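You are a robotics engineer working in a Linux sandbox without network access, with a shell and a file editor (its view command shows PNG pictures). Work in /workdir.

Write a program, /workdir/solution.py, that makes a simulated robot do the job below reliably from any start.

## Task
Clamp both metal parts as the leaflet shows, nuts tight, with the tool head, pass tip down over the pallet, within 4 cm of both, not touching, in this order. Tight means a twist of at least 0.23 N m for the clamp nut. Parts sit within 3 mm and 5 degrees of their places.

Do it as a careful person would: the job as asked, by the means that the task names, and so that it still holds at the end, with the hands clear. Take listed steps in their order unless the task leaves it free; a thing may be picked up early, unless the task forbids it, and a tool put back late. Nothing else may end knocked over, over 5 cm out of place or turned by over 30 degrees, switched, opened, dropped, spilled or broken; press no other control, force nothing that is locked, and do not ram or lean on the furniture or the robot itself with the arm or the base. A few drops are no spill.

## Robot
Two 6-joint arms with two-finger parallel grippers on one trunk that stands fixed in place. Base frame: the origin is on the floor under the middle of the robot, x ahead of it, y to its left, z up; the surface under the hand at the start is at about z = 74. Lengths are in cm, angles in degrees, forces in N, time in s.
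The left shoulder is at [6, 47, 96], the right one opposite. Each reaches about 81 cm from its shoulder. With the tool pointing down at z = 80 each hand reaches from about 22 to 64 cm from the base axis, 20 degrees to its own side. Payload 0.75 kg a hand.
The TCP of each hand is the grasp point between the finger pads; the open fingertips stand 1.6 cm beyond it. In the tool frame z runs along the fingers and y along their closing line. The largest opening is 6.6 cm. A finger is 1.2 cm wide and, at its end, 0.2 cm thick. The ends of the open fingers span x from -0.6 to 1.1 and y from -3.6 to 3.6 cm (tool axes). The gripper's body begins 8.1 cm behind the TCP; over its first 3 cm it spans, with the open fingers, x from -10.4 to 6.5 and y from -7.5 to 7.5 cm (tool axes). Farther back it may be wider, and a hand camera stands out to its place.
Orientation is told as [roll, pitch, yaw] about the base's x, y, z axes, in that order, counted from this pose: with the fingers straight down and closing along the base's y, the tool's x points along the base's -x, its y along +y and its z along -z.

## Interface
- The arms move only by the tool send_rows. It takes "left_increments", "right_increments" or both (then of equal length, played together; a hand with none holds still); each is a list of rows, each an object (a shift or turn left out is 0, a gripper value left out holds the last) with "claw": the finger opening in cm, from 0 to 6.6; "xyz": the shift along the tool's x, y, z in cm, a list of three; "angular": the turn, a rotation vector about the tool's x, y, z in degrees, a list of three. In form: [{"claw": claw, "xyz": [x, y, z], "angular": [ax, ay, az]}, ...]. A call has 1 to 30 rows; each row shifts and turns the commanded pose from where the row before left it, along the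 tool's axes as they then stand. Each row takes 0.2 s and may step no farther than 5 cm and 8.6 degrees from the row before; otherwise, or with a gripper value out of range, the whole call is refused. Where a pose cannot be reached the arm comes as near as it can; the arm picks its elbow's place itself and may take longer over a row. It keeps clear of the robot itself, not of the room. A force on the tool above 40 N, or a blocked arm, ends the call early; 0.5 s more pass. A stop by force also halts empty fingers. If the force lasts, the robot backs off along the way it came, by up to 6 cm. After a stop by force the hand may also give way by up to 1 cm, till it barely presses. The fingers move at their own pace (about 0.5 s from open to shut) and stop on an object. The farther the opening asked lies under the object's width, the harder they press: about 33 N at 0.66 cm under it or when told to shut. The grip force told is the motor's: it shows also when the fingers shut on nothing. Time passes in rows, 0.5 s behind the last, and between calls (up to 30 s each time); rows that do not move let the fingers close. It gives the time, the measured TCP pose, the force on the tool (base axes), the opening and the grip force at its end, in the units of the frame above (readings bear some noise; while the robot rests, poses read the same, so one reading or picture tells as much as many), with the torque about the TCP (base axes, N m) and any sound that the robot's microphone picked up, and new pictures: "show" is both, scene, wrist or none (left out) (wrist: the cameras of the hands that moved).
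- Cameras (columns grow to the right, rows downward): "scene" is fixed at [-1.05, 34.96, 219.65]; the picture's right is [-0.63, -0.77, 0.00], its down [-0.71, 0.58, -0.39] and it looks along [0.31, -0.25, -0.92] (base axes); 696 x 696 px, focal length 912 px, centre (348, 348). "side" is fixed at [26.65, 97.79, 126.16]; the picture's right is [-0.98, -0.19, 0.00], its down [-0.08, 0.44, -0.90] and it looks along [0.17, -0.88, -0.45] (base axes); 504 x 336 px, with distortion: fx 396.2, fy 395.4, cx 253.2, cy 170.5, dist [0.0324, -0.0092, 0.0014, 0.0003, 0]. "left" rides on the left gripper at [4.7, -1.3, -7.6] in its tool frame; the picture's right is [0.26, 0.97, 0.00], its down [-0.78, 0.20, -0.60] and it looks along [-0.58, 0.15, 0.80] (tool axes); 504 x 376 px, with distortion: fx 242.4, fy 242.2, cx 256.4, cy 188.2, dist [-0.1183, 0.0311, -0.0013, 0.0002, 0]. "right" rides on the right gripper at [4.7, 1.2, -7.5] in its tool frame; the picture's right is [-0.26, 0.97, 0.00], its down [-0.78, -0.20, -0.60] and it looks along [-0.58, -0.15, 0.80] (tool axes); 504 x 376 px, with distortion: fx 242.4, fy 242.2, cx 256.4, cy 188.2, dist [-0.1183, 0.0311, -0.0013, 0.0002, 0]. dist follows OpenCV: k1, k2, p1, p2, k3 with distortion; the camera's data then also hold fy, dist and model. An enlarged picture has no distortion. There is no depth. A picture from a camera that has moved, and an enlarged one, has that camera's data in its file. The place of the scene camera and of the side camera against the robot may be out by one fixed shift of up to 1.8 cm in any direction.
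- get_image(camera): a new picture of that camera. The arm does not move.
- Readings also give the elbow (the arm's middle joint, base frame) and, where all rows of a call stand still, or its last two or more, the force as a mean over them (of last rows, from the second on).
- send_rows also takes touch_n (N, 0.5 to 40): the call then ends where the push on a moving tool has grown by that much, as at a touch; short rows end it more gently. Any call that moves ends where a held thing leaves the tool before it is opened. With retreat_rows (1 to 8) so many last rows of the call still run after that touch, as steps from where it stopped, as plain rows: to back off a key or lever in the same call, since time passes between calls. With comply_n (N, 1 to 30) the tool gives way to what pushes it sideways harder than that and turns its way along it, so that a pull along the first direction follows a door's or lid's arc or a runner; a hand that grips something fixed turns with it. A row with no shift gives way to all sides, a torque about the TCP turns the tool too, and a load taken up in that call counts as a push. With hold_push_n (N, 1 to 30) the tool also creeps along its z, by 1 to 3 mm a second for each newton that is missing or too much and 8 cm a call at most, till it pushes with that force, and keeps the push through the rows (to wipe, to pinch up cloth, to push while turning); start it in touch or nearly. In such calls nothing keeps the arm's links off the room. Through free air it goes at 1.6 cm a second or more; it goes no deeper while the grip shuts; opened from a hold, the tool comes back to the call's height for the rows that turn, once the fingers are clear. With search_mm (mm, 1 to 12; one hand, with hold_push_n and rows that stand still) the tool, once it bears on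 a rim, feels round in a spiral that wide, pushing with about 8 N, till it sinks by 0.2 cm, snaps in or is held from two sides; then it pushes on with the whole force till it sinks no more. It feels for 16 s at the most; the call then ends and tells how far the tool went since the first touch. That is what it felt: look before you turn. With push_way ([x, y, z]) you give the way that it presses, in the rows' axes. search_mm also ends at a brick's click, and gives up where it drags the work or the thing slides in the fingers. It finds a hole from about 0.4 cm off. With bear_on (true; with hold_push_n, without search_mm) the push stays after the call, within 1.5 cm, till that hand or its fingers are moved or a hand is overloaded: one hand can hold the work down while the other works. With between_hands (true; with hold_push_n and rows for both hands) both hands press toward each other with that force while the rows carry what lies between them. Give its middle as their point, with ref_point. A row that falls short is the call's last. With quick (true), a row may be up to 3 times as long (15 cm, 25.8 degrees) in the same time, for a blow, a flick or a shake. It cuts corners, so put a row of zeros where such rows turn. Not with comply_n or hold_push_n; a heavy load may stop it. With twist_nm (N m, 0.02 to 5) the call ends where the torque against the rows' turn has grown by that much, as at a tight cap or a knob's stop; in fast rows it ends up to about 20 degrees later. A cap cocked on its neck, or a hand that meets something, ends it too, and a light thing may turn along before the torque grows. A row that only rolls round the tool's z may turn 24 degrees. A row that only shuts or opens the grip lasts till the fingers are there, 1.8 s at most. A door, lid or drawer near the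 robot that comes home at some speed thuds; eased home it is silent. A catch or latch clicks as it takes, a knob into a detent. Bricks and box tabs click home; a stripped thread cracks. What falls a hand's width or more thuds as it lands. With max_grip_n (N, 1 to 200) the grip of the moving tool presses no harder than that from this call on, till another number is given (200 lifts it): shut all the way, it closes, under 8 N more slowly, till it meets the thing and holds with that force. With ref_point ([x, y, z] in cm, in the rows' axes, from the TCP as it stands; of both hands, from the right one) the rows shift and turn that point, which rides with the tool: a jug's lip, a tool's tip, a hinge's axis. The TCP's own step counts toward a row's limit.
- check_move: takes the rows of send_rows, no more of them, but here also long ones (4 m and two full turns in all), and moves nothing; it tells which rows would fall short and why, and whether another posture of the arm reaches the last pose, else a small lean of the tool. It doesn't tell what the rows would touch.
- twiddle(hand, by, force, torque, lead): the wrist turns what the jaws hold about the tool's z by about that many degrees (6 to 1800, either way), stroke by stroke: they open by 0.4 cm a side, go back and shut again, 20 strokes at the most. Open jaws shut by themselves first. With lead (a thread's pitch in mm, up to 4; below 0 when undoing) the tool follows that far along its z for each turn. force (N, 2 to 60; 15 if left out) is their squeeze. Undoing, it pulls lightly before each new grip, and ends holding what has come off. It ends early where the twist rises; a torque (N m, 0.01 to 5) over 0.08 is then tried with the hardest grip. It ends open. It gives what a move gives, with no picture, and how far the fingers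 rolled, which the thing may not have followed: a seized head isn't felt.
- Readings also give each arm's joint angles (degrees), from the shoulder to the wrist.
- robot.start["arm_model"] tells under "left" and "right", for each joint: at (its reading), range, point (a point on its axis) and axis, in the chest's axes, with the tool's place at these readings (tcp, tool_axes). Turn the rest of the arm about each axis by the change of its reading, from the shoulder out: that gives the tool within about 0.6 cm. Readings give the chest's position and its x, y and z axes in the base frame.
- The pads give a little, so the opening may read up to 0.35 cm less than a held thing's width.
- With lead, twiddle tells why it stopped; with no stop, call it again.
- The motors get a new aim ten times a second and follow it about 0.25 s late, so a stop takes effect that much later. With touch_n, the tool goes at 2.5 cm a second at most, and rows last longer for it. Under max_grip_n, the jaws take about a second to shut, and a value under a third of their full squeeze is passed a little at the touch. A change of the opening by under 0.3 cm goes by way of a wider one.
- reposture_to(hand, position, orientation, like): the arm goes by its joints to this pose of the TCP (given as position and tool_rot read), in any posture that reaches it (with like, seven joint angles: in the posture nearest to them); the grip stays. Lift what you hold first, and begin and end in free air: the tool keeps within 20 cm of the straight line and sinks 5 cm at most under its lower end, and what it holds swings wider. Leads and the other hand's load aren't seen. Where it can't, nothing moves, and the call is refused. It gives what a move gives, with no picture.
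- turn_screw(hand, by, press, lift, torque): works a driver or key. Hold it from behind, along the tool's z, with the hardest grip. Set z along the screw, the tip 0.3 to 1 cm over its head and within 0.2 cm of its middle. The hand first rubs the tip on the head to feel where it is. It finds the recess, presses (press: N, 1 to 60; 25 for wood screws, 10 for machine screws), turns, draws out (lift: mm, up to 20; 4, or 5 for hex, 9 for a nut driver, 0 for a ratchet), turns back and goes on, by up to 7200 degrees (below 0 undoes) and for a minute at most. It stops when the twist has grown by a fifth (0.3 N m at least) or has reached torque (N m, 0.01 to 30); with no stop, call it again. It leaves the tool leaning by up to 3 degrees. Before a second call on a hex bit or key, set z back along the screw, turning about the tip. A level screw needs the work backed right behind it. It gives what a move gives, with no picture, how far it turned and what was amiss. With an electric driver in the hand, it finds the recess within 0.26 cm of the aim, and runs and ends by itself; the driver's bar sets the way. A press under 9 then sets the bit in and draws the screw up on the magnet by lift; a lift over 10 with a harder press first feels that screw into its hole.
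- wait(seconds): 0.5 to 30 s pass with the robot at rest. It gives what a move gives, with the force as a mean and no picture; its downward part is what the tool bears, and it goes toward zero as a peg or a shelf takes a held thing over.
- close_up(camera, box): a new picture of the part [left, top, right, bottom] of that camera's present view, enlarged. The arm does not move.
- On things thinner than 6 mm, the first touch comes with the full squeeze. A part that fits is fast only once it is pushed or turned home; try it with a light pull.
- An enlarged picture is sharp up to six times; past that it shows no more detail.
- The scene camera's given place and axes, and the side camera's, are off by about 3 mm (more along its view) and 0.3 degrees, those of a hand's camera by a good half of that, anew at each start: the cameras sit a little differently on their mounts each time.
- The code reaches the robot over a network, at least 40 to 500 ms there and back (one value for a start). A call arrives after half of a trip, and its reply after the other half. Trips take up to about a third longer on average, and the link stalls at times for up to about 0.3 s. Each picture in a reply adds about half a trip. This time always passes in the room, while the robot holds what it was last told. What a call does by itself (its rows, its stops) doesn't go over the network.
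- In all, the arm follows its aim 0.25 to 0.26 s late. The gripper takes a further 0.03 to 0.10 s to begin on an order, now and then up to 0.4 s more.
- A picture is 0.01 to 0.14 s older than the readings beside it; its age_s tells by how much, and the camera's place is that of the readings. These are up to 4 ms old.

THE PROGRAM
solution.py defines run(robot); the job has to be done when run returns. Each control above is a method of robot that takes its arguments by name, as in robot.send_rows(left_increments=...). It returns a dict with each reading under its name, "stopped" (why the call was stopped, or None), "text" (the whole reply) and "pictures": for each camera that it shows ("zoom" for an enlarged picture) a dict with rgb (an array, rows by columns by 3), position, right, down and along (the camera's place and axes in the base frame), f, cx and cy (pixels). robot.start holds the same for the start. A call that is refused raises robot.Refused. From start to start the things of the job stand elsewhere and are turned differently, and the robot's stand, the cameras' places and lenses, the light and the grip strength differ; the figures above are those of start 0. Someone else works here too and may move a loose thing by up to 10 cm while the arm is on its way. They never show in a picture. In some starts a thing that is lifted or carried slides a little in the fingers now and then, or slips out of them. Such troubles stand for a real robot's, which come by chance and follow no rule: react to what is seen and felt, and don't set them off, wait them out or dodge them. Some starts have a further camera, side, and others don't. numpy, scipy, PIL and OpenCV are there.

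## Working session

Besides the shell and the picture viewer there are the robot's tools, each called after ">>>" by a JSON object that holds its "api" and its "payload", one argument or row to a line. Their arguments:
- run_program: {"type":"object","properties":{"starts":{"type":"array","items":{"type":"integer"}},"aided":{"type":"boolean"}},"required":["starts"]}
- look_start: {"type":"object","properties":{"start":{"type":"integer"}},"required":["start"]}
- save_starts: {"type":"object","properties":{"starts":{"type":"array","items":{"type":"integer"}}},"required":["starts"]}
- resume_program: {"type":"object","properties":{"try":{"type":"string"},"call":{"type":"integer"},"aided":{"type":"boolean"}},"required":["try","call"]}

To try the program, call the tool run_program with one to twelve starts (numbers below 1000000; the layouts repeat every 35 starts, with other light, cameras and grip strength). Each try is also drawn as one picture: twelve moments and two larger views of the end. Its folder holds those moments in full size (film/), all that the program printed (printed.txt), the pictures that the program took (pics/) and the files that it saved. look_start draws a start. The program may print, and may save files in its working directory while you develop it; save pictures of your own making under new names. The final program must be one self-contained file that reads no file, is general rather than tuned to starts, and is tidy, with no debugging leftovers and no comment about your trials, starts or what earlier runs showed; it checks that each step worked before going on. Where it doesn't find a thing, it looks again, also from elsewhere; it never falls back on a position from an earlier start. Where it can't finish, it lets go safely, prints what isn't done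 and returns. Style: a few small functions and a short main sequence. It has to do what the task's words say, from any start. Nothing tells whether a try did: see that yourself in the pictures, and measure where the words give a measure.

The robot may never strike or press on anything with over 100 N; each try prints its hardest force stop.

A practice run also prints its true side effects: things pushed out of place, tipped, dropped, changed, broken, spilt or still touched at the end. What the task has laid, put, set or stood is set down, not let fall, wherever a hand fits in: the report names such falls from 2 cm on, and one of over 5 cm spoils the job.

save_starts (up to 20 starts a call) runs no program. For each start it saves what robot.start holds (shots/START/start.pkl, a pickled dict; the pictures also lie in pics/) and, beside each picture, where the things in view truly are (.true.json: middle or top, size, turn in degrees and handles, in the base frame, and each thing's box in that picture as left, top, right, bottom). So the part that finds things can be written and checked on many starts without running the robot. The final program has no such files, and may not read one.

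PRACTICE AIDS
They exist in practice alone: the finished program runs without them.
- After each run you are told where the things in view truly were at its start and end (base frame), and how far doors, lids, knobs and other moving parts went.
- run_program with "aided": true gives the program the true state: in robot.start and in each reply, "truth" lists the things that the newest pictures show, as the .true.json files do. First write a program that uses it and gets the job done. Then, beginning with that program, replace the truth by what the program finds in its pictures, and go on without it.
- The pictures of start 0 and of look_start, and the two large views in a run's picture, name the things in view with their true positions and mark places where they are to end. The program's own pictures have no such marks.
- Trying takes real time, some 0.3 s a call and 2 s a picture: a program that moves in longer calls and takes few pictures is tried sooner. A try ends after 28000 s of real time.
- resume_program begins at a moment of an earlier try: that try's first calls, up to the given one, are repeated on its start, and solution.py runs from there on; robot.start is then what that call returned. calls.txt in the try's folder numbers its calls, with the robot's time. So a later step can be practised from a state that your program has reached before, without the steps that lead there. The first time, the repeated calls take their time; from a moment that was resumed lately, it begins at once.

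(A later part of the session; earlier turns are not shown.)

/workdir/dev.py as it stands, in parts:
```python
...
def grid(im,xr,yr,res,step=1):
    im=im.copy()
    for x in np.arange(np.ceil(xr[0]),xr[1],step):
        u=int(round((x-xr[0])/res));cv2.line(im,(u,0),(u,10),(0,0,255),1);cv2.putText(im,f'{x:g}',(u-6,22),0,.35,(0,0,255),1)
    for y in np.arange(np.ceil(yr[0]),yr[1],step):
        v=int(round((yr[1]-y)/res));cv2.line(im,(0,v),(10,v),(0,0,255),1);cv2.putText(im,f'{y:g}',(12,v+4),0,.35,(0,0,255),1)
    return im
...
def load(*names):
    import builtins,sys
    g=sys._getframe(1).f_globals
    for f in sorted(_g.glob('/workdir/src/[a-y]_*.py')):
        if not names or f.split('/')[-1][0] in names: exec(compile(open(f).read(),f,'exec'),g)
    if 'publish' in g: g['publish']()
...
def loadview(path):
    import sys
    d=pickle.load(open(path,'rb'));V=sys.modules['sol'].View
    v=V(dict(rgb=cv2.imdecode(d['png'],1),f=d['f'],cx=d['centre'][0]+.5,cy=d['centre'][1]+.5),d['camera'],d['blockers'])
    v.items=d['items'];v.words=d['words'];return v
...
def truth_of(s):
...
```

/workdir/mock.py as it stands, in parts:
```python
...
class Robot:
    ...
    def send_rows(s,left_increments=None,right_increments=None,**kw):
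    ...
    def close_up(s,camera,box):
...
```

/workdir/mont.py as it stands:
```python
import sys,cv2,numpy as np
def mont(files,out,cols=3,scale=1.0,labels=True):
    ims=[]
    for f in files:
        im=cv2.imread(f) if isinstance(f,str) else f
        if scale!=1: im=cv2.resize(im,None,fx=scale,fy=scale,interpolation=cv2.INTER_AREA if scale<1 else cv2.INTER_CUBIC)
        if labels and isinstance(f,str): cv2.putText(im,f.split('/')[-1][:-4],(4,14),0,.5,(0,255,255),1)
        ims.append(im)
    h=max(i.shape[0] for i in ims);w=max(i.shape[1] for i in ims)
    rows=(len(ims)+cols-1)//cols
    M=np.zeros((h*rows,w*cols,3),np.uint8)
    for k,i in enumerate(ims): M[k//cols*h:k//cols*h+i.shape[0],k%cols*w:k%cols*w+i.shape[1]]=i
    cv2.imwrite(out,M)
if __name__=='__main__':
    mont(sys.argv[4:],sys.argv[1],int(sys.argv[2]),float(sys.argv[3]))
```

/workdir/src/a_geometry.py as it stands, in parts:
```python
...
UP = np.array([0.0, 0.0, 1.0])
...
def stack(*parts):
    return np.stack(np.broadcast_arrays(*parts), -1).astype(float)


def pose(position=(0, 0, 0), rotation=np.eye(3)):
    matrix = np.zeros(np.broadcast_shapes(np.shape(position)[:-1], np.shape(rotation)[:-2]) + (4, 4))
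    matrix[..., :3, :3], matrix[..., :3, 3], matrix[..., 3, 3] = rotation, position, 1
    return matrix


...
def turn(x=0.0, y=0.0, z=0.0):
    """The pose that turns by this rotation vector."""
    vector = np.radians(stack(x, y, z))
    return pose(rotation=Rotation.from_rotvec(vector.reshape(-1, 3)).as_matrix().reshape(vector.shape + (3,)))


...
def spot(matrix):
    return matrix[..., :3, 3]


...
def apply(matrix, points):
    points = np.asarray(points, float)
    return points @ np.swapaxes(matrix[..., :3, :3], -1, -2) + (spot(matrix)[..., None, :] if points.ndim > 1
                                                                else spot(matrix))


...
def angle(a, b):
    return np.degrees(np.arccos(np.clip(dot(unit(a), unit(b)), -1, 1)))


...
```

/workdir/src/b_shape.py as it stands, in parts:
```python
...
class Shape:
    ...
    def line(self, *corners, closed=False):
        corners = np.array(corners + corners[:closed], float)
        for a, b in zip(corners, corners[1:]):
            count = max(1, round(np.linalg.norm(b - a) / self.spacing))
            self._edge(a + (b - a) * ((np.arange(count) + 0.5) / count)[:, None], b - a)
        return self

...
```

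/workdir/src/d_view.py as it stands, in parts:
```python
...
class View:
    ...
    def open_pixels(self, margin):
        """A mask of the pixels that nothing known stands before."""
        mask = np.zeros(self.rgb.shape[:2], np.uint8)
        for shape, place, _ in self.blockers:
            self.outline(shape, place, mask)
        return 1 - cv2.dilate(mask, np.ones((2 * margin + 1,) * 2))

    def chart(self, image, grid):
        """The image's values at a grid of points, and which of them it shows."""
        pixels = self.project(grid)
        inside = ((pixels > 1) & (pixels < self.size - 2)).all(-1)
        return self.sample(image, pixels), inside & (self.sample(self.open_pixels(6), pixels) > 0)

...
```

View /workdir/view/a.png

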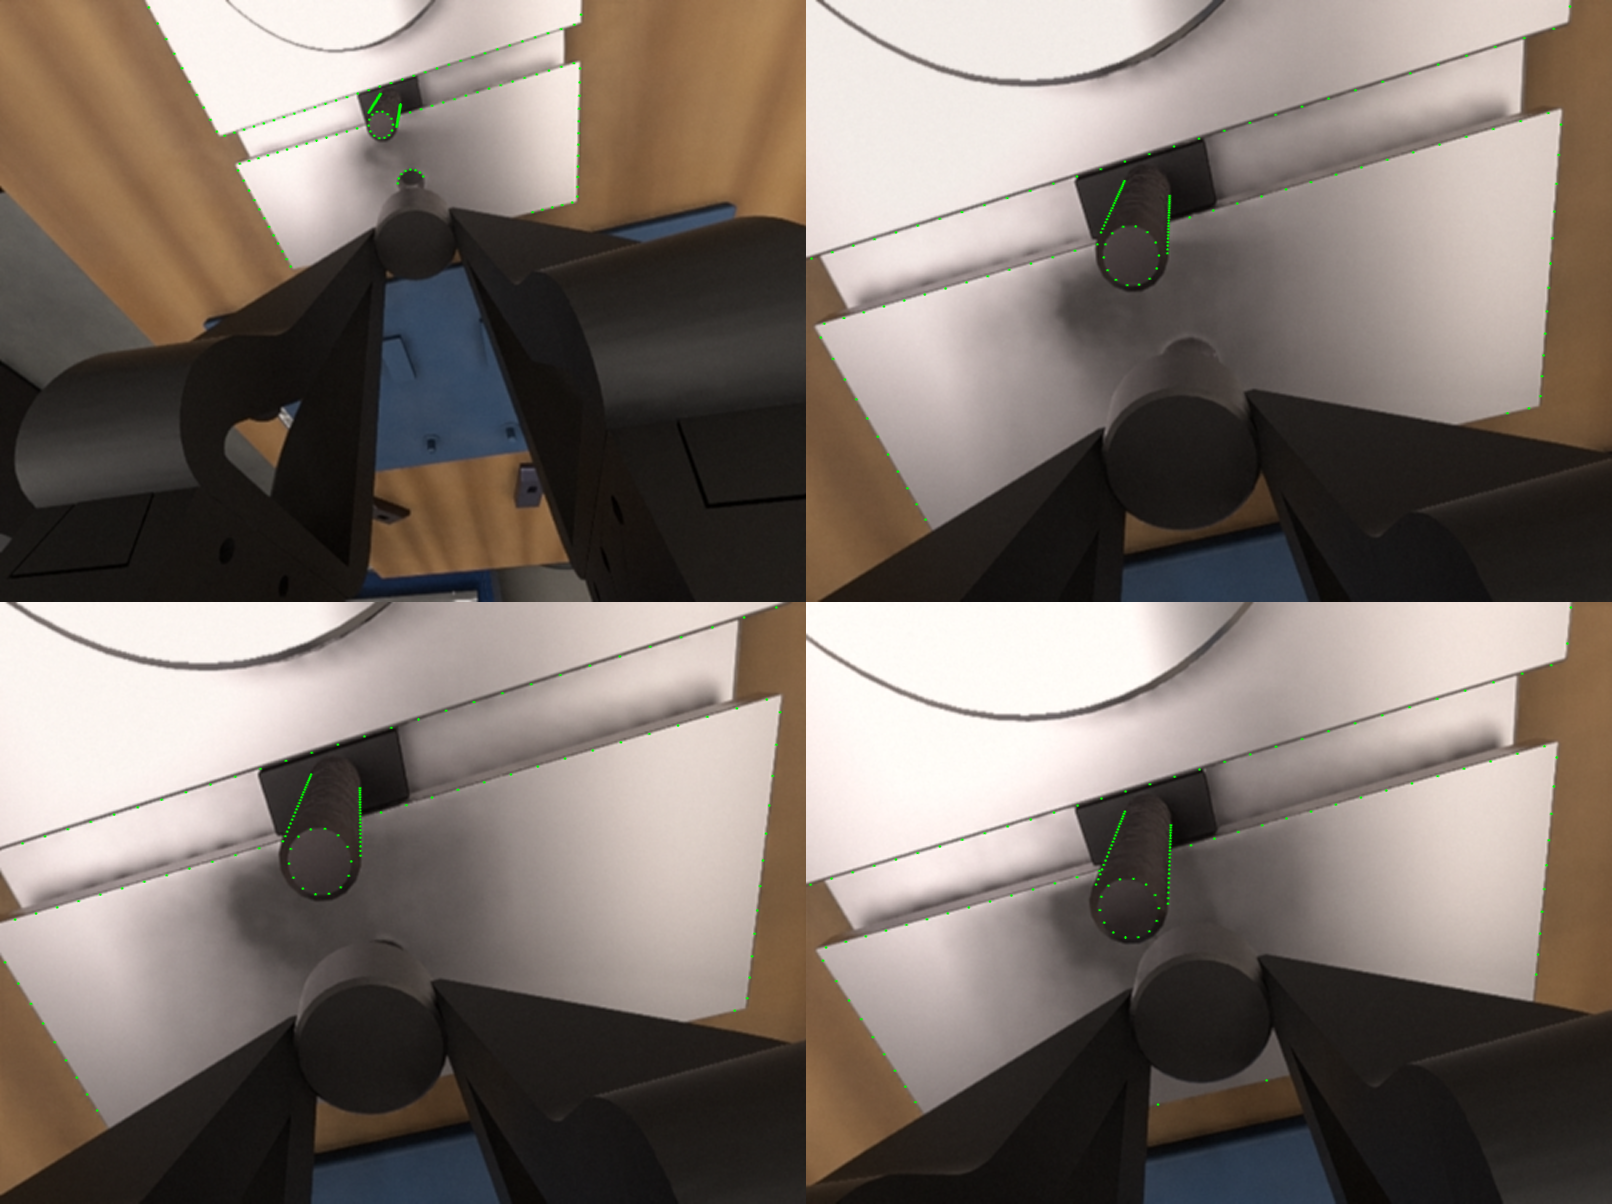

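```bash
cd /workdir; sed -n 312,320p runs/009_start1/calls.txt | cut -c1-200; cat > solution.py <<'E'
import numpy as np
def run(robot):
    f=open('log.txt','w')
    def log(tag,r,truth=False):
        t=''
        if truth:
            z=robot.close_up(camera='right',box=[100,60,400,290])
            t=[(o['centre'],o['yaw'],o['tilt'],o['foot_top_z']) for o in z.get('truth',[]) if o['name']=='clamp nut' and abs(o['centre'][1]+2.6)<2 or o['name']=='clamp nut' and abs(o['centre'][1]+14.2)<2]
        print(tag,r['time_s'],r['right_position'],r['right_tool_rot'],'F',r['right_wrist_force'],'T',r['right_wrist_torque'],r['right_grip_width'],r['right_finger_force'],r['right_joint angles'][-1],r['stopped'],r.get('sound',''),t,file=f,flush=True)
        return r
    def rows(n,xyz=(0,0,0),a=0,claw=None,**k):
        R=[dict(xyz=[c/n for c in xyz],angular=[0,0,a/n]) for _ in range(n)]
        if claw is not None: R[0]['claw']=claw
        return robot.send_rows(right_increments=R,**k)
    log('down',rows(4,(0,0,1.0)),True)
    for s in range(10):
        log('open',rows(2,claw=3.8))
        log('back',rows(12,a=-140 if s==0 else -280),True)
        log('shut',rows(1,claw=0))
        for q in range(2):
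            log('turn',rows(7,a=140,xyz=(0,0,0.045)))
    log('open',rows(2,claw=4.5),True)
    log('up',rows(4,(0,0,-5)),True)
E
```

```text
312 794.5 s close_up
313 794.7 s close_up
314 796.1 s send_rows
315 797.5 s send_rows
316 797.6 s close_up
317 797.9 s close_up
318 826.6 s twiddle
319 872.5 s twiddle
320 906.4 s twiddle
```

>>> {"api": "resume_program", "payload": {
  "try": "009_start1",
  "call": 315,
  "aided": true
}}

```text
start 1: the program ran to its end; ended at 901 s after 66 calls; force stops 0; side effects: none; picture: runs/010_start1/film.png
truly, at the start (base frame, cm): pallet middle [35.0, -0.5, 77.8], turned -91.0 degrees; dowel pin middle [50.0, 38.1, 76.1], turned 54.0 degrees; dowel pin middle [61.3, 21.1, 75.3], turned -94.0 degrees; tread insert middle [49.1, 10.6, 75.9], turned 69.0 degrees; hub blank middle [68.6, 34.4, 75.9], turned -54.0 degrees; heel post middle [50.0, 20.7, 75.3], turned 110.0 degrees; heel post middle [46.4, 45.8, 75.3], turned 105.0 degrees; long strap middle [36.6, -44.1, 74.6], turned -177.0 degrees; long strap middle [57.5, -16.2, 74.6], turned -124.0 degrees; short strap middle [51.0, -1.0, 74.6], turned -104.0 degrees; clamp nut middle [51.7, -25.2, 76.1], turned 86.0 degrees; clamp nut middle [44.8, -45.9, 75.3], turned 99.0 degrees; clamp nut middle [30.5, -23.5, 76.1], turned -168.0 degrees; tool head middle [39.5, -24.9, 77.1], turned -118.0 degrees; workpiece board middle [43.5, 32.5, 75.0], turned -90.0 degrees; clamp board middle [43.5, -32.5, 77.3], turned -90.0 degrees
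truly, at the end (base frame, cm): pallet middle [35.0, -0.5, 77.8], turned -91.0 degrees; dowel pin middle [35.2, 8.3, 76.9], turned 11.0 degrees; dowel pin middle [61.3, 21.1, 75.3], turned -94.0 degrees; tread insert middle [35.2, 5.2, 78.9], turned 90.0 degrees; hub blank middle [34.9, -8.4, 78.9], turned -106.0 degrees; heel post middle [34.7, -17.2, 77.1], turned 119.0 degrees; heel post middle [35.3, 16.2, 77.1], turned 13.0 degrees; long strap middle [36.6, -44.1, 74.6], turned -177.0 degrees; long strap middle [37.4, 16.3, 78.2], turned -105.0 degrees; short strap middle [35.0, -2.4, 79.0], turned -122.0 degrees; clamp nut middle [35.3, 13.2, 81.6], turned -129.0 degrees; clamp nut middle [34.7, -14.2, 80.9], turned 133.0 degrees; clamp nut middle [35.0, -2.6, 81.6], turned 75.0 degrees; tool head middle [38.8, -26.1, 77.1], turned -119.0 degrees; clamp board middle [43.5, -32.5, 77.3], turned -90.0 degrees; workpiece board middle [43.5, 32.5, 75.0], turned -90.0 degrees
```

```bash
cd /workdir; cut -c1-230 runs/010_start1/log.txt | grep -v "^open"
```

```text
down 798.9 [35.14, -14.38, 83.11] [1.6, 1.2, 42.5] F [2.2, 4.8, 14.9] T [-0.49, 0.32, -0.04] 2.71 31.2 3.9 None  [([34.7, -14.2, 81.6], 133.0, 0, [80.3, 82.9]), ([35.0, -2.6, 81.6], 75.0, 0, [80.3, 82.9])]
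back 804.2 [35.22, -14.51, 82.67] [-0.2, -2.1, -177.8] F [1.2, 2.6, 4.4] T [-0.35, 0.2, 0.06] 3.8 0.1 -136.0 None  [([34.7, -14.2, 81.6], 133.0, 0, [80.3, 82.9]), ([35.0, -2.6, 81.6], 75.0, 0, [80.3, 82.9])]
shut 805.4 [35.25, -14.59, 82.67] [-0.2, -2.2, -177.4] F [-1.5, -2.8, 4.8] T [-0.06, -0.14, 0.01] 2.61 32.3 -136.5 None  
turn 807.4 [34.68, -14.79, 82.49] [1.9, 2.8, 43.7] F [-3.9, -2.3, 9.4] T [-0.37, 0.35, 0.08] 2.61 32.0 2.4 None  
turn 809.4 [34.9, -14.33, 82.43] [-2.2, 0.1, -96.4] F [-2.0, 1.5, 0.2] T [-0.17, 0.13, 0.01] 2.61 32.7 142.7 None  
back 813.8 [35.06, -14.74, 82.37] [0.1, -2.4, -177.8] F [-4.5, -4.8, 2.4] T [-0.07, 0.08, -0.07] 3.83 0.0 -136.1 None  [([34.7, -14.2, 81.5], -140.0, 0, [80.2, 82.8]), ([35.0, -2.6, 81.6], 75.0, 0, [80.3, 82.9])]
shut 815.0 [35.01, -14.58, 82.24] [-0.1, -2.4, -177.6] F [0.3, 0.5, 1.8] T [-0.16, 0.21, -0.03] 2.48 32.4 -136.2 None  
turn 817.0 [34.8, -14.7, 82.19] [1.6, 2.3, 43.3] F [-7.9, -7.8, 4.5] T [0.5, -0.13, -0.04] 2.48 31.6 3.0 None  
turn 819.0 [34.9, -14.46, 82.08] [-2.4, -0.2, -96.5] F [-1.6, 1.0, -0.1] T [-0.09, -0.02, 0.03] 2.44 31.9 142.7 None  
back 823.4 [35.03, -14.71, 82.1] [0.1, -2.6, -177.7] F [0.8, 1.4, 2.1] T [-0.29, 0.12, 0.06] 3.83 0.1 -136.3 None  [([34.7, -14.2, 81.5], -51.0, 0, [80.2, 82.8]), ([35.0, -2.6, 81.6], 75.0, 0, [80.3, 82.9])]
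shut 824.5 [34.95, -14.58, 82.08] [-0.1, -2.6, -177.6] F [-3.5, -2.4, -0.1] T [0.13, 0.02, -0.04] 2.48 32.1 -136.3 None  
turn 826.6 [34.82, -14.64, 82.0] [1.7, 2.2, 43.9] F [-10.0, -7.7, 2.3] T [0.28, -0.4, 0.05] 2.48 32.1 2.4 None  
turn 828.7 [34.88, -14.51, 81.89] [-2.5, -0.4, -96.9] F [-2.9, -0.5, 2.1] T [0.25, -0.27, 0.07] 2.44 32.3 143.1 None  
back 833.4 [35.09, -14.67, 81.89] [0.1, -2.4, -178.2] F [4.7, 4.9, 2.0] T [-0.29, 0.28, 0.04] 3.86 0.0 -135.7 None  [([34.7, -14.2, 81.4], 34.0, 0, [80.1, 82.7]), ([35.0, -2.6, 81.6], 75.0, 0, [80.3, 82.9])]
shut 834.6 [35.04, -14.58, 81.89] [-0.1, -2.4, -177.7] F [3.2, 4.0, 1.9] T [-0.2, 0.26, 0.01] 2.48 32.3 -136.2 None  
turn 836.6 [34.76, -14.7, 81.81] [1.7, 2.5, 43.5] F [-4.7, -1.7, 5.8] T [-0.05, 0.44, 0.11] 2.48 32.2 2.6 None  
turn 838.6 [34.88, -14.43, 81.7] [-2.4, -0.3, -96.9] F [-1.7, 0.0, 0.9] T [0.1, 0.2, -0.01] 2.48 31.7 143.1 None  
back 842.9 [35.06, -14.64, 81.7] [0.1, -2.4, -178.0] F [3.4, 3.4, 1.5] T [-0.17, 0.19, -0.06] 3.76 0.0 -135.8 None  [([34.7, -14.2, 81.3], 117.0, 0, [80.0, 82.6]), ([35.0, -2.6, 81.6], 75.0, 0, [80.3, 82.9])]
shut 844.1 [35.02, -14.59, 81.69] [0.0, -2.3, -177.6] F [3.0, 4.2, 2.8] T [-0.16, 0.27, -0.04] 2.44 31.8 -136.2 None  
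turn 846.2 [34.77, -14.68, 81.6] [1.8, 2.4, 43.3] F [-7.7, -5.4, 2.3] T [0.26, 0.17, 0.1] 2.44 32.3 2.8 None  
turn 848.3 [34.88, -14.44, 81.53] [-2.4, -0.2, -96.9] F [-1.5, 1.6, 0.5] T [-0.13, 0.08, 0.06] 2.41 32.1 143.1 None  
back 852.5 [35.05, -14.73, 81.54] [0.2, -2.5, -178.4] F [-0.9, -0.8, 1.0] T [0.13, -0.02, -0.06] 3.83 0.0 -135.5 None  [([34.7, -14.2, 81.2], -163.0, 0, [79.9, 82.5]), ([35.0, -2.6, 81.6], 75.0, 0, [80.3, 82.9])]
shut 853.7 [35.02, -14.56, 81.54] [0.0, -2.4, -177.7] F [0.8, 3.4, -0.2] T [-0.08, 0.08, -0.03] 2.38 32.2 -136.1 None  
turn 855.8 [34.77, -14.66, 81.46] [1.7, 2.4, 43.1] F [0.9, 3.3, 1.4] T [0.03, 0.26, 0.12] 2.38 31.6 3.0 None  
turn 858.0 [34.89, -14.46, 81.38] [-2.5, -0.2, -96.9] F [-3.1, -0.3, -0.6] T [0.08, 0.09, 0.02] 2.34 31.9 143.0 None  
back 863.0 [35.07, -14.74, 81.36] [0.3, -2.5, -178.6] F [-4.5, -5.2, -0.2] T [0.3, -0.19, -0.1] 3.86 0.1 -135.3 None  [([34.7, -14.2, 81.1], -80.0, 0, [79.8, 82.4]), ([35.0, -2.6, 81.6], 75.0, 0, [80.3, 82.9])]
shut 864.2 [34.98, -14.58, 81.37] [0.1, -2.4, -177.9] F [-0.7, 0.6, 0.4] T [0.06, 0.13, -0.08] 2.38 31.9 -135.8 None  
turn 866.4 [34.8, -14.68, 81.31] [1.6, 2.3, 43.2] F [-4.7, -3.5, 1.9] T [-0.08, -0.02, 0.1] 2.38 31.9 3.1 None  
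turn 868.6 [34.89, -14.47, 81.23] [-2.5, -0.2, -97.1] F [-0.6, 2.8, 0.8] T [0.16, -0.12, 0.04] 2.34 31.7 143.2 None  
back 872.9 [35.1, -14.76, 81.22] [0.2, -2.5, -178.0] F [4.6, 4.7, 0.8] T [-0.16, 0.2, -0.07] 3.86 0.0 -136.0 None  [([34.7, -14.2, 81.0], 7.0, 0, [79.7, 82.3]), ([35.0, -2.6, 81.6], 75.0, 0, [80.3, 82.9])]
shut 874.1 [34.97, -14.59, 81.22] [-0.1, -2.4, -177.7] F [0.2, 0.8, 0.3] T [0.04, 0.02, -0.06] 2.38 31.5 -136.2 None  
turn 876.1 [34.78, -14.66, 81.16] [1.5, 2.3, 43.4] F [-1.2, 0.8, 1.1] T [-0.13, 0.06, 0.12] 2.38 32.0 2.9 None  
turn 878.2 [34.82, -14.77, 81.05] [-2.7, -0.8, -95.5] F [-0.4, -0.1, 0.5] T [-0.26, 0.15, 0.47] 2.34 32.0 141.6 None  
back 882.6 [34.99, -14.72, 81.09] [0.2, -2.5, -178.2] F [0.3, -0.2, 0.3] T [-0.19, 0.12, 0.01] 3.83 0.2 -135.7 None  [([34.7, -14.2, 80.9], 133.0, 0, [79.6, 82.2]), ([35.0, -2.6, 81.6], 75.0, 0, [80.3, 82.9])]
shut 883.8 [34.99, -14.59, 81.09] [0.0, -2.4, -178.1] F [0.7, 0.5, 1.1] T [0.0, 0.07, -0.09] 2.38 32.0 -135.8 None  
turn 886.0 [34.83, -14.63, 81.02] [1.5, 2.1, 44.4] F [-1.7, -1.9, 0.2] T [-0.28, 0.24, 0.37] 2.38 31.9 2.0 None  
turn 888.0 [34.86, -14.64, 80.97] [-2.6, -0.6, -95.4] F [-3.2, -3.0, 1.1] T [0.33, -0.24, 0.32] 2.34 32.0 141.6 None  
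back 892.3 [35.01, -14.72, 80.97] [0.2, -2.6, -178.6] F [-2.1, -2.7, 0.4] T [-0.05, 0.15, -0.06] 3.83 0.1 -135.4 None  [([34.7, -14.2, 80.9], 133.0, 0, [79.6, 82.2]), ([35.0, -2.6, 81.6], 75.0, 0, [80.3, 82.9])]
shut 893.9 [34.97, -14.59, 80.99] [-0.1, -2.5, -177.9] F [-2.1, -0.2, 0.7] T [0.14, -0.04, -0.07] 2.34 32.5 -136.1 None  
turn 896.0 [34.82, -14.64, 80.91] [1.5, 2.2, 44.3] F [-6.3, -5.6, 0.2] T [0.07, -0.09, 0.35] 2.38 31.8 2.1 None  
turn 898.0 [34.85, -14.6, 80.85] [-2.4, -0.4, -95.2] F [-2.7, -1.4, 0.1] T [0.19, -0.3, 0.47] 2.31 31.4 141.4 None  
up 900.8 [34.71, -14.98, 84.29] [-3.6, -1.8, -97.4] F [-1.1, -1.3, -8.7] T [0.32, -0.15, -0.05] 4.49 0.0 143.6 None  [([34.7, -14.2, 80.9], 133.0, 0, [79.6, 82.2]), ([35.0, -2.6, 81.6], 75.0, 0, [80.3, 82.9])]
```

```bash
cd /workdir
python3 - <<'E'
from dev import *
load()
import glob
ims=[]
for f in sorted(glob.glob('runs/007_start5/dbg/*.pkl')):
    v=loadview(f)
    if v.words[0]=='survey':
        im=np.ascontiguousarray(v.rgb[:,:,::-1]);cv2.putText(im,f"{f[-7:-4]} {v.words[1:4]} f={v.f:.0f}",(3,14),0,.5,(0,255,255));ims.append(im)
mont(ims[:12],'view/a.png',4,0.8)
E
```

```text
(no output)
```

View /workdir/view/a.png

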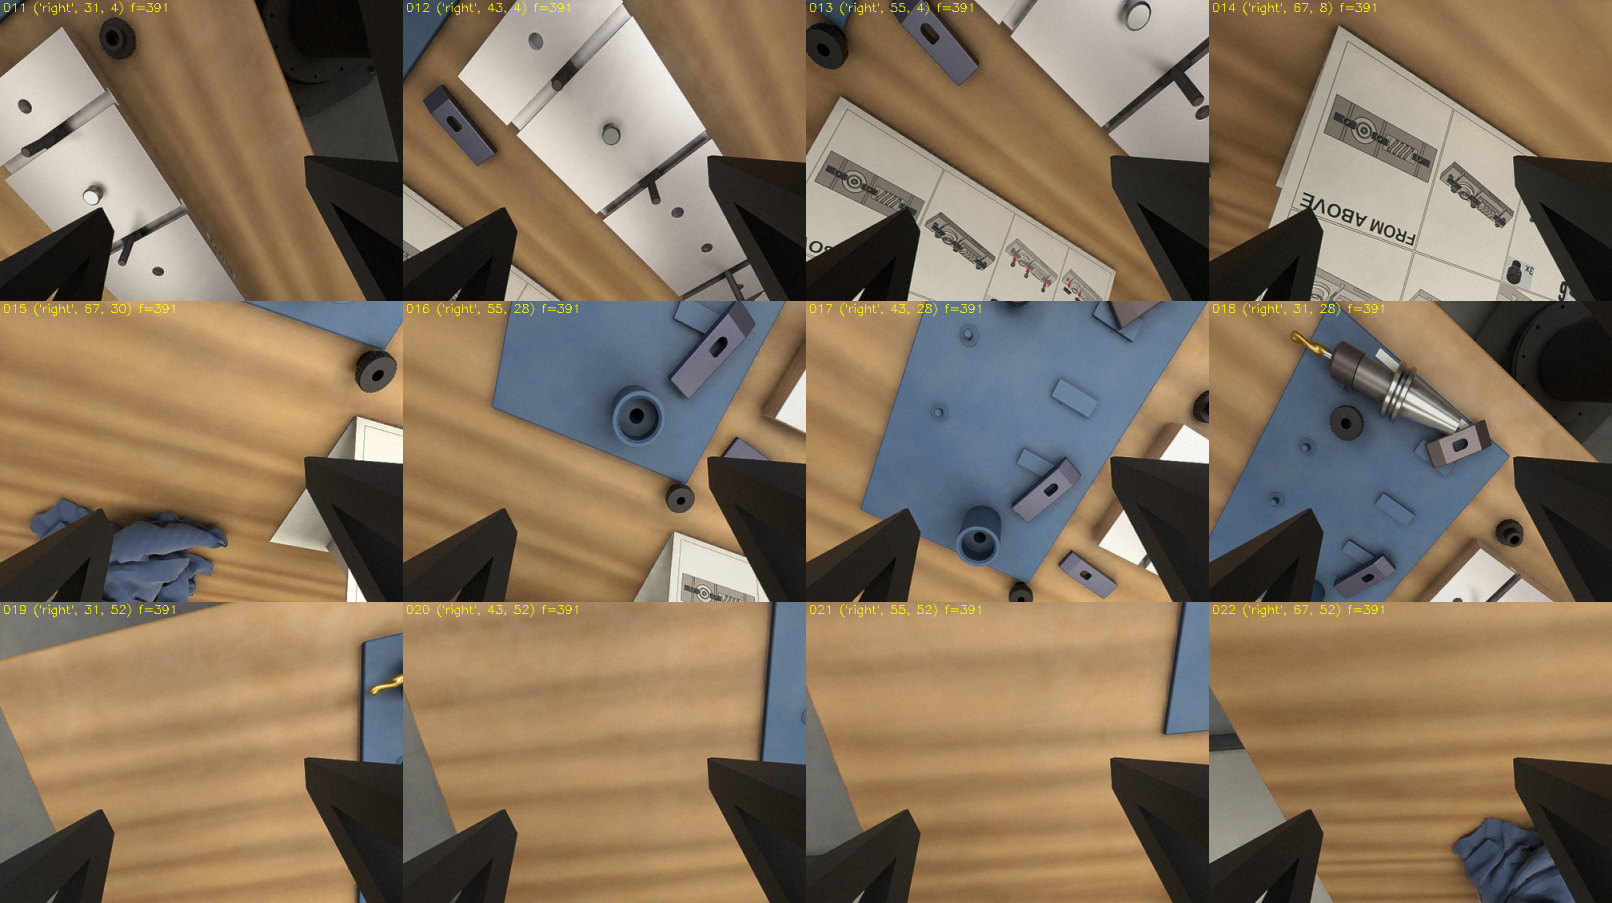

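```bash
cd /workdir; cat > /tmp/a.py <<'E'
from dev import *
load()
import glob
ims=[]
for s in (0,2,5,9,14,17):
  for side in('left','right'):
    T=[]
    for f in sorted(glob.glob(f'runs/007_start{s}/dbg/*.pkl')):
        v=loadview(f)
        if v.words[0]=='survey' and v.words[1]==side:
            t=v.tones[v.open_pixels(6)>0][::7];T.append(t)
    W=[np.median(t[t[:,1]>.45],0) for t in T if (t[:,1]>.45).mean()>.2];B=[np.median(t[t[:,1]<-.3],0) for t in T if (t[:,1]<-.3).mean()>.2]
    T=np.vstack(T)
    print(s,side,'wood',np.mean(W,0).round(2),np.std(W,0).round(2),'blue',np.mean(B,0).round(2),np.std(B,0).round(2))
    H=np.histogram2d(T[:,2],T[:,1],(100,300),((-.35,.35),(-1.2,1.3)))[0][::-1]
    im=cv2.applyColorMap(np.clip(np.log1p(H)*32,0,255).astype(np.uint8),cv2.COLORMAP_JET);cv2.putText(im,f'{s} {side}',(3,12),0,.4,(255,255,255));cv2.line(im,(144,0),(144,100),(255,255,255));cv2.line(im,(0,50),(300,50),(255,255,255));ims.append(im)
mont(ims,'view/a.png',4,1.2)
E
python3 - < /tmp/a.py
```

```text
0 left wood [4.79 0.52 0.05] [0.06 0.02 0.01] blue [ 4.67 -0.4  -0.01] [0.11 0.01 0.  ]
0 right wood [4.85 0.58 0.04] [0.06 0.02 0.01] blue [ 4.85 -0.34 -0.02] [0.04 0.01 0.  ]
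2 left wood [4.86 0.56 0.04] [0.1  0.02 0.01] blue [ 4.69 -0.36 -0.01] [0.13 0.01 0.  ]
2 right wood [4.9  0.5  0.06] [0.08 0.01 0.  ] blue [ 4.91 -0.42 -0.01] [0.02 0.01 0.  ]
5 left wood [4.98 0.52 0.05] [0.08 0.02 0.01] blue [ 4.86 -0.39 -0.  ] [0.16 0.01 0.  ]
5 right wood [4.89 0.56 0.06] [0.11 0.03 0.01] blue [ 4.82 -0.35  0.01] [0.06 0.01 0.  ]
9 left wood [5.02 0.52 0.06] [0.08 0.02 0.  ] blue [ 5.   -0.41  0.  ] [0.04 0.01 0.  ]
9 right wood [4.97 0.52 0.03] [0.06 0.02 0.01] blue [ 4.8  -0.39 -0.02] [0.09 0.01 0.  ]
14 left wood [4.8  0.56 0.02] [0.1  0.02 0.01] blue [ 4.64 -0.36 -0.03] [0.09 0.01 0.  ]
14 right wood [4.88 0.61 0.03] [0.06 0.02 0.  ] blue nan nan
17 left wood [4.97 0.53 0.03] [0.09 0.03 0.  ] blue [ 4.77 -0.41 -0.03] [0.06 0.01 0.  ]
17 right wood [4.83 0.57 0.02] [0.08 0.04 0.01] blue [ 4.66 -0.36 -0.03] [0.02 0.01 0.  ]
numpy/_core/fromnumeric.py:3860: RuntimeWarning: Mean of empty slice.
  return _methods._mean(a, axis=axis, dtype=dtype,
numpy/_core/_methods.py:144: RuntimeWarning: invalid value encountered in scalar divide
  ret = ret.dtype.type(ret / rcount)
numpy/_core/_methods.py:222: RuntimeWarning: Degrees of freedom <= 0 for slice
  ret = _var(a, axis=axis, dtype=dtype, out=out, ddof=ddof,
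numpy/_core/_methods.py:180: RuntimeWarning: invalid value encountered in divide
  arrmean = um.true_divide(arrmean, div, out=arrmean,
numpy/_core/_methods.py:214: RuntimeWarning: invalid value encountered in scalar divide
  ret = ret.dtype.type(ret / rcount)
```

View /workdir/view/a.png

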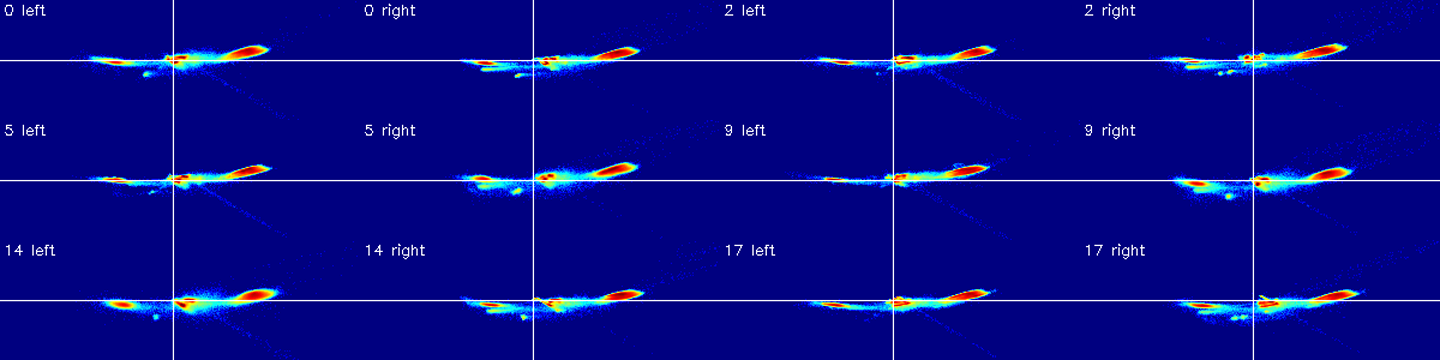

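```bash
cd /workdir; cat > /tmp/a.py <<'E'
from dev import *
load()
import glob
WOOD,BLUE=np.array([0.55,0.04]),np.array([-0.38,-0.015])
def ground(view):
    tones=cv2.GaussianBlur(view.tones,(0,0),0.8)
    light,hue=tones[...,0],tones[...,1:]
    plain=np.vstack([(hue-c)[np.abs(hue[...,0]-c[0])<0.16] for c in (WOOD,BLUE)]+[np.zeros((2000,2))])
    warm,green=np.moveaxis(hue-np.median(plain,0),-1,0)
    wood=(np.abs(warm-0.6)<0.28)&(np.abs(green-0.2*warm+0.07)<0.06)
    blue=(warm<-0.2)&(np.abs(green+0.01)<0.04)
    lit=light>np.median(np.r_[light[wood|blue],4.8])-0.95
    return wood&lit,blue&lit
ims=[]
for s,ids in ((5,(16,17,18,24,25,28,29)),(17,(12,13,17,24,25,28,29)),(9,(16,17,24,25,28,29))):
    for i in ids:
        v=loadview(f'runs/007_start{s}/dbg/{i:03d}.pkl')
        w,b=ground(v);fg=(~w&~b).astype(np.uint8)&v.open_pixels(6)
        op=cv2.morphologyEx(fg,cv2.MORPH_OPEN,cv2.getStructuringElement(cv2.MORPH_ELLIPSE,(7,7)))
        im=np.ascontiguousarray(v.rgb[:,:,::-1])
        cv2.drawContours(im,cv2.findContours(fg,1,1)[0],-1,(0,0,255));cv2.drawContours(im,cv2.findContours(op,1,1)[0],-1,(0,255,0));ims.append(im)
mont(ims,'view/a.png',5,0.78)
E
python3 - < /tmp/a.py
```

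```text
(no output)
```

View /workdir/view/a.png

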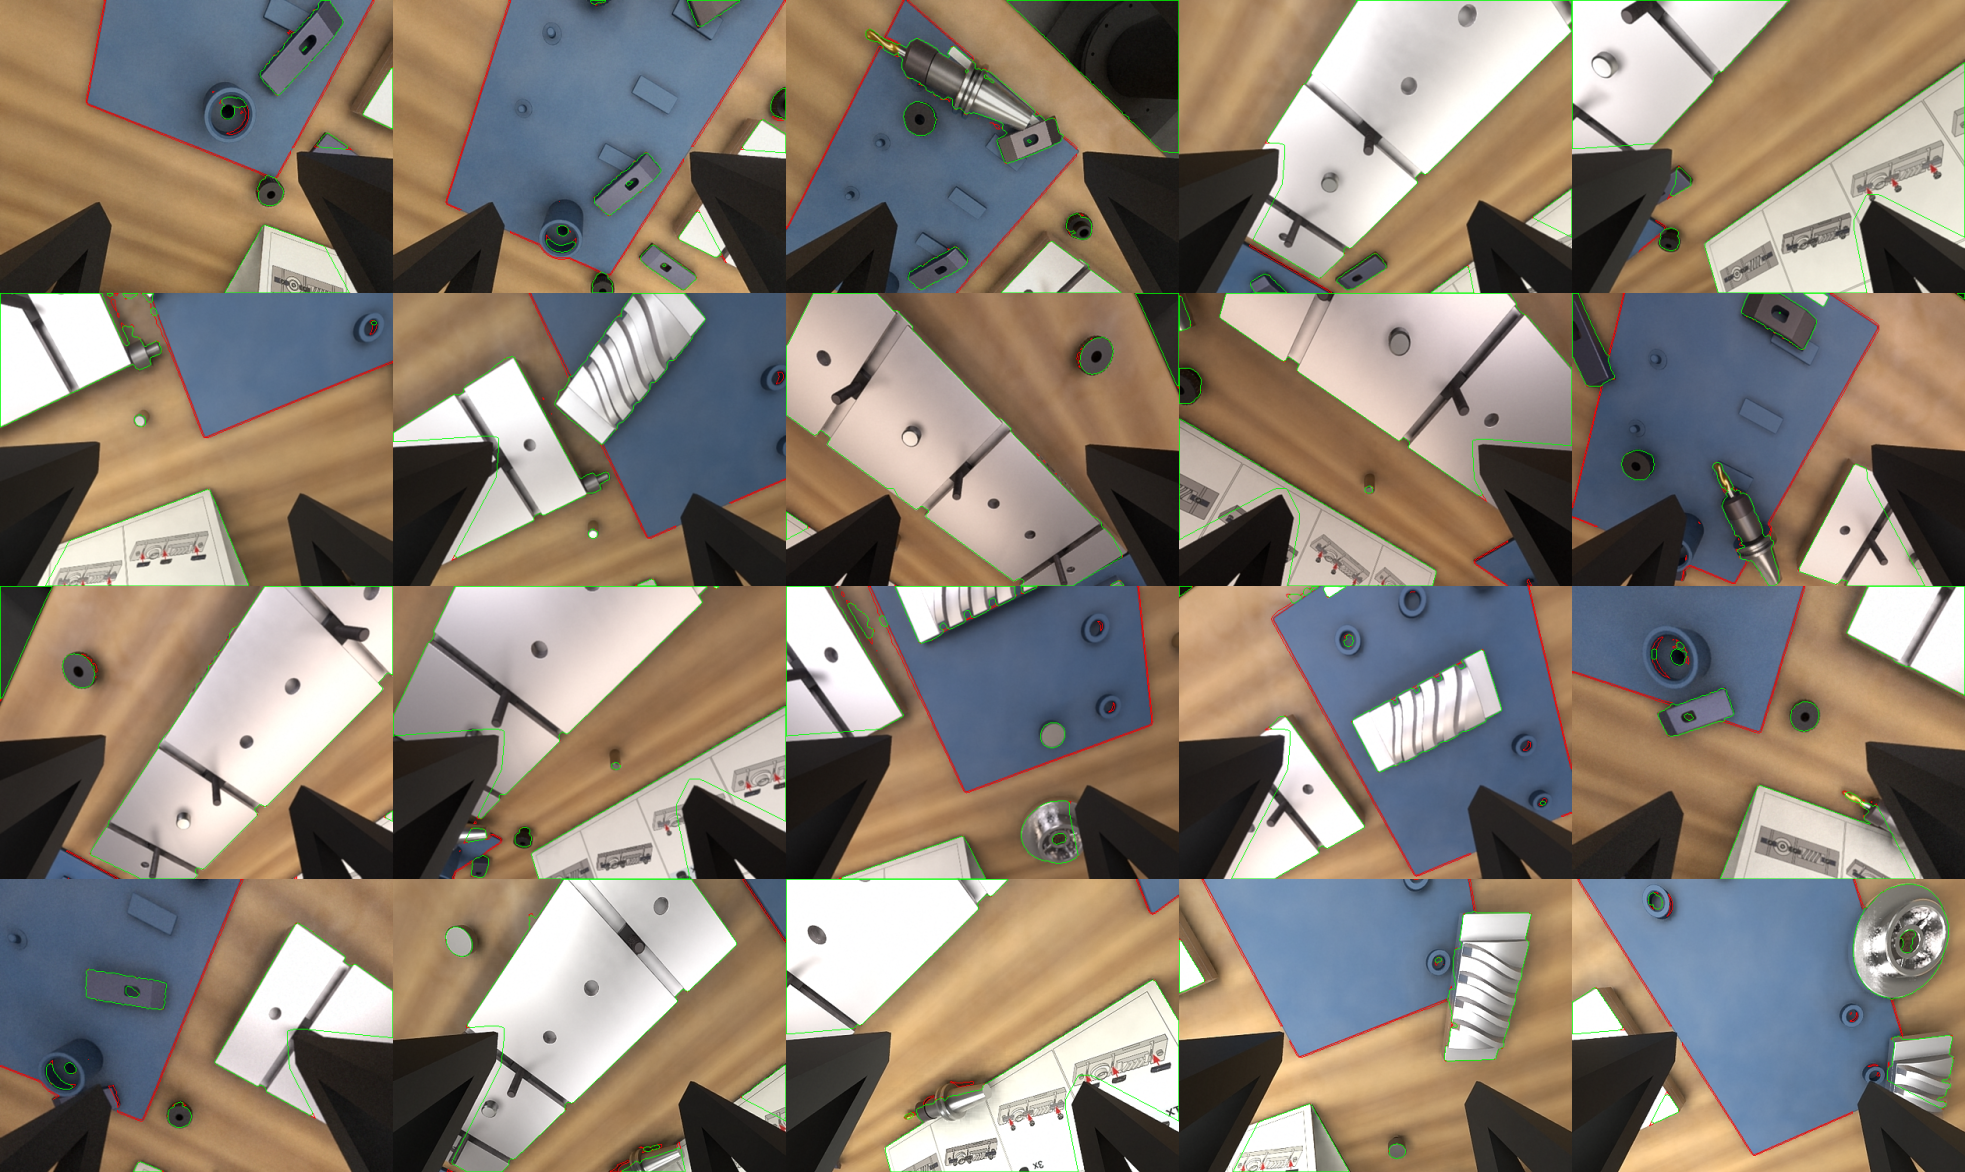

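```bash
cd /workdir; cat > /tmp/a.py <<'E'
from dev import *
load()
import glob
ims=[]
for s in (0,5,17):
    V=[v for v in (loadview(f) for f in sorted(glob.glob(f'runs/007_start{s}/dbg/*.pkl'))) if v.words[0]=='survey']
    P=[v for v in (loadview(f) for f in sorted(glob.glob(f'runs/007_start{s}/dbg/*.pkl'))[:10])][-1].items[0][1]
    T=truth_of(s);pal=[o for o in T if o['name']=='pallet'][0];D=spot(P)-(*pal['centre'][:2],74);D[2]=0
    for o in sorted([o for o in T if 'board' in o['name']],key=lambda o:o['name']):
        B=pose((*(np.array(o['centre'])+D)[:2],74))@turn(z=o['yaw'])
        g=apply(B,stack(np.arange(-12,12,.08)[None],np.arange(17,-17,-.08)[:,None],1.3).reshape(-1,3)).reshape(425,300,3)
        acc=np.zeros((425,300,3));best=np.full((425,300),1e9)
        for v in V:
            im,seen=v.chart(v.rgb,g);a=angle(g-v.eye,-UP);u=seen&(a<best);acc[u]=im[u];best[u]=a[u]
        ims.append(grid(np.clip(acc[:,:,::-1]*1.3,0,255).astype(np.uint8),(-12,12),(-17,17),.08,2))
mont(ims,'view/a.png',6,1.1)
E
python3 - < /tmp/a.py
```

```text
(no output)
```

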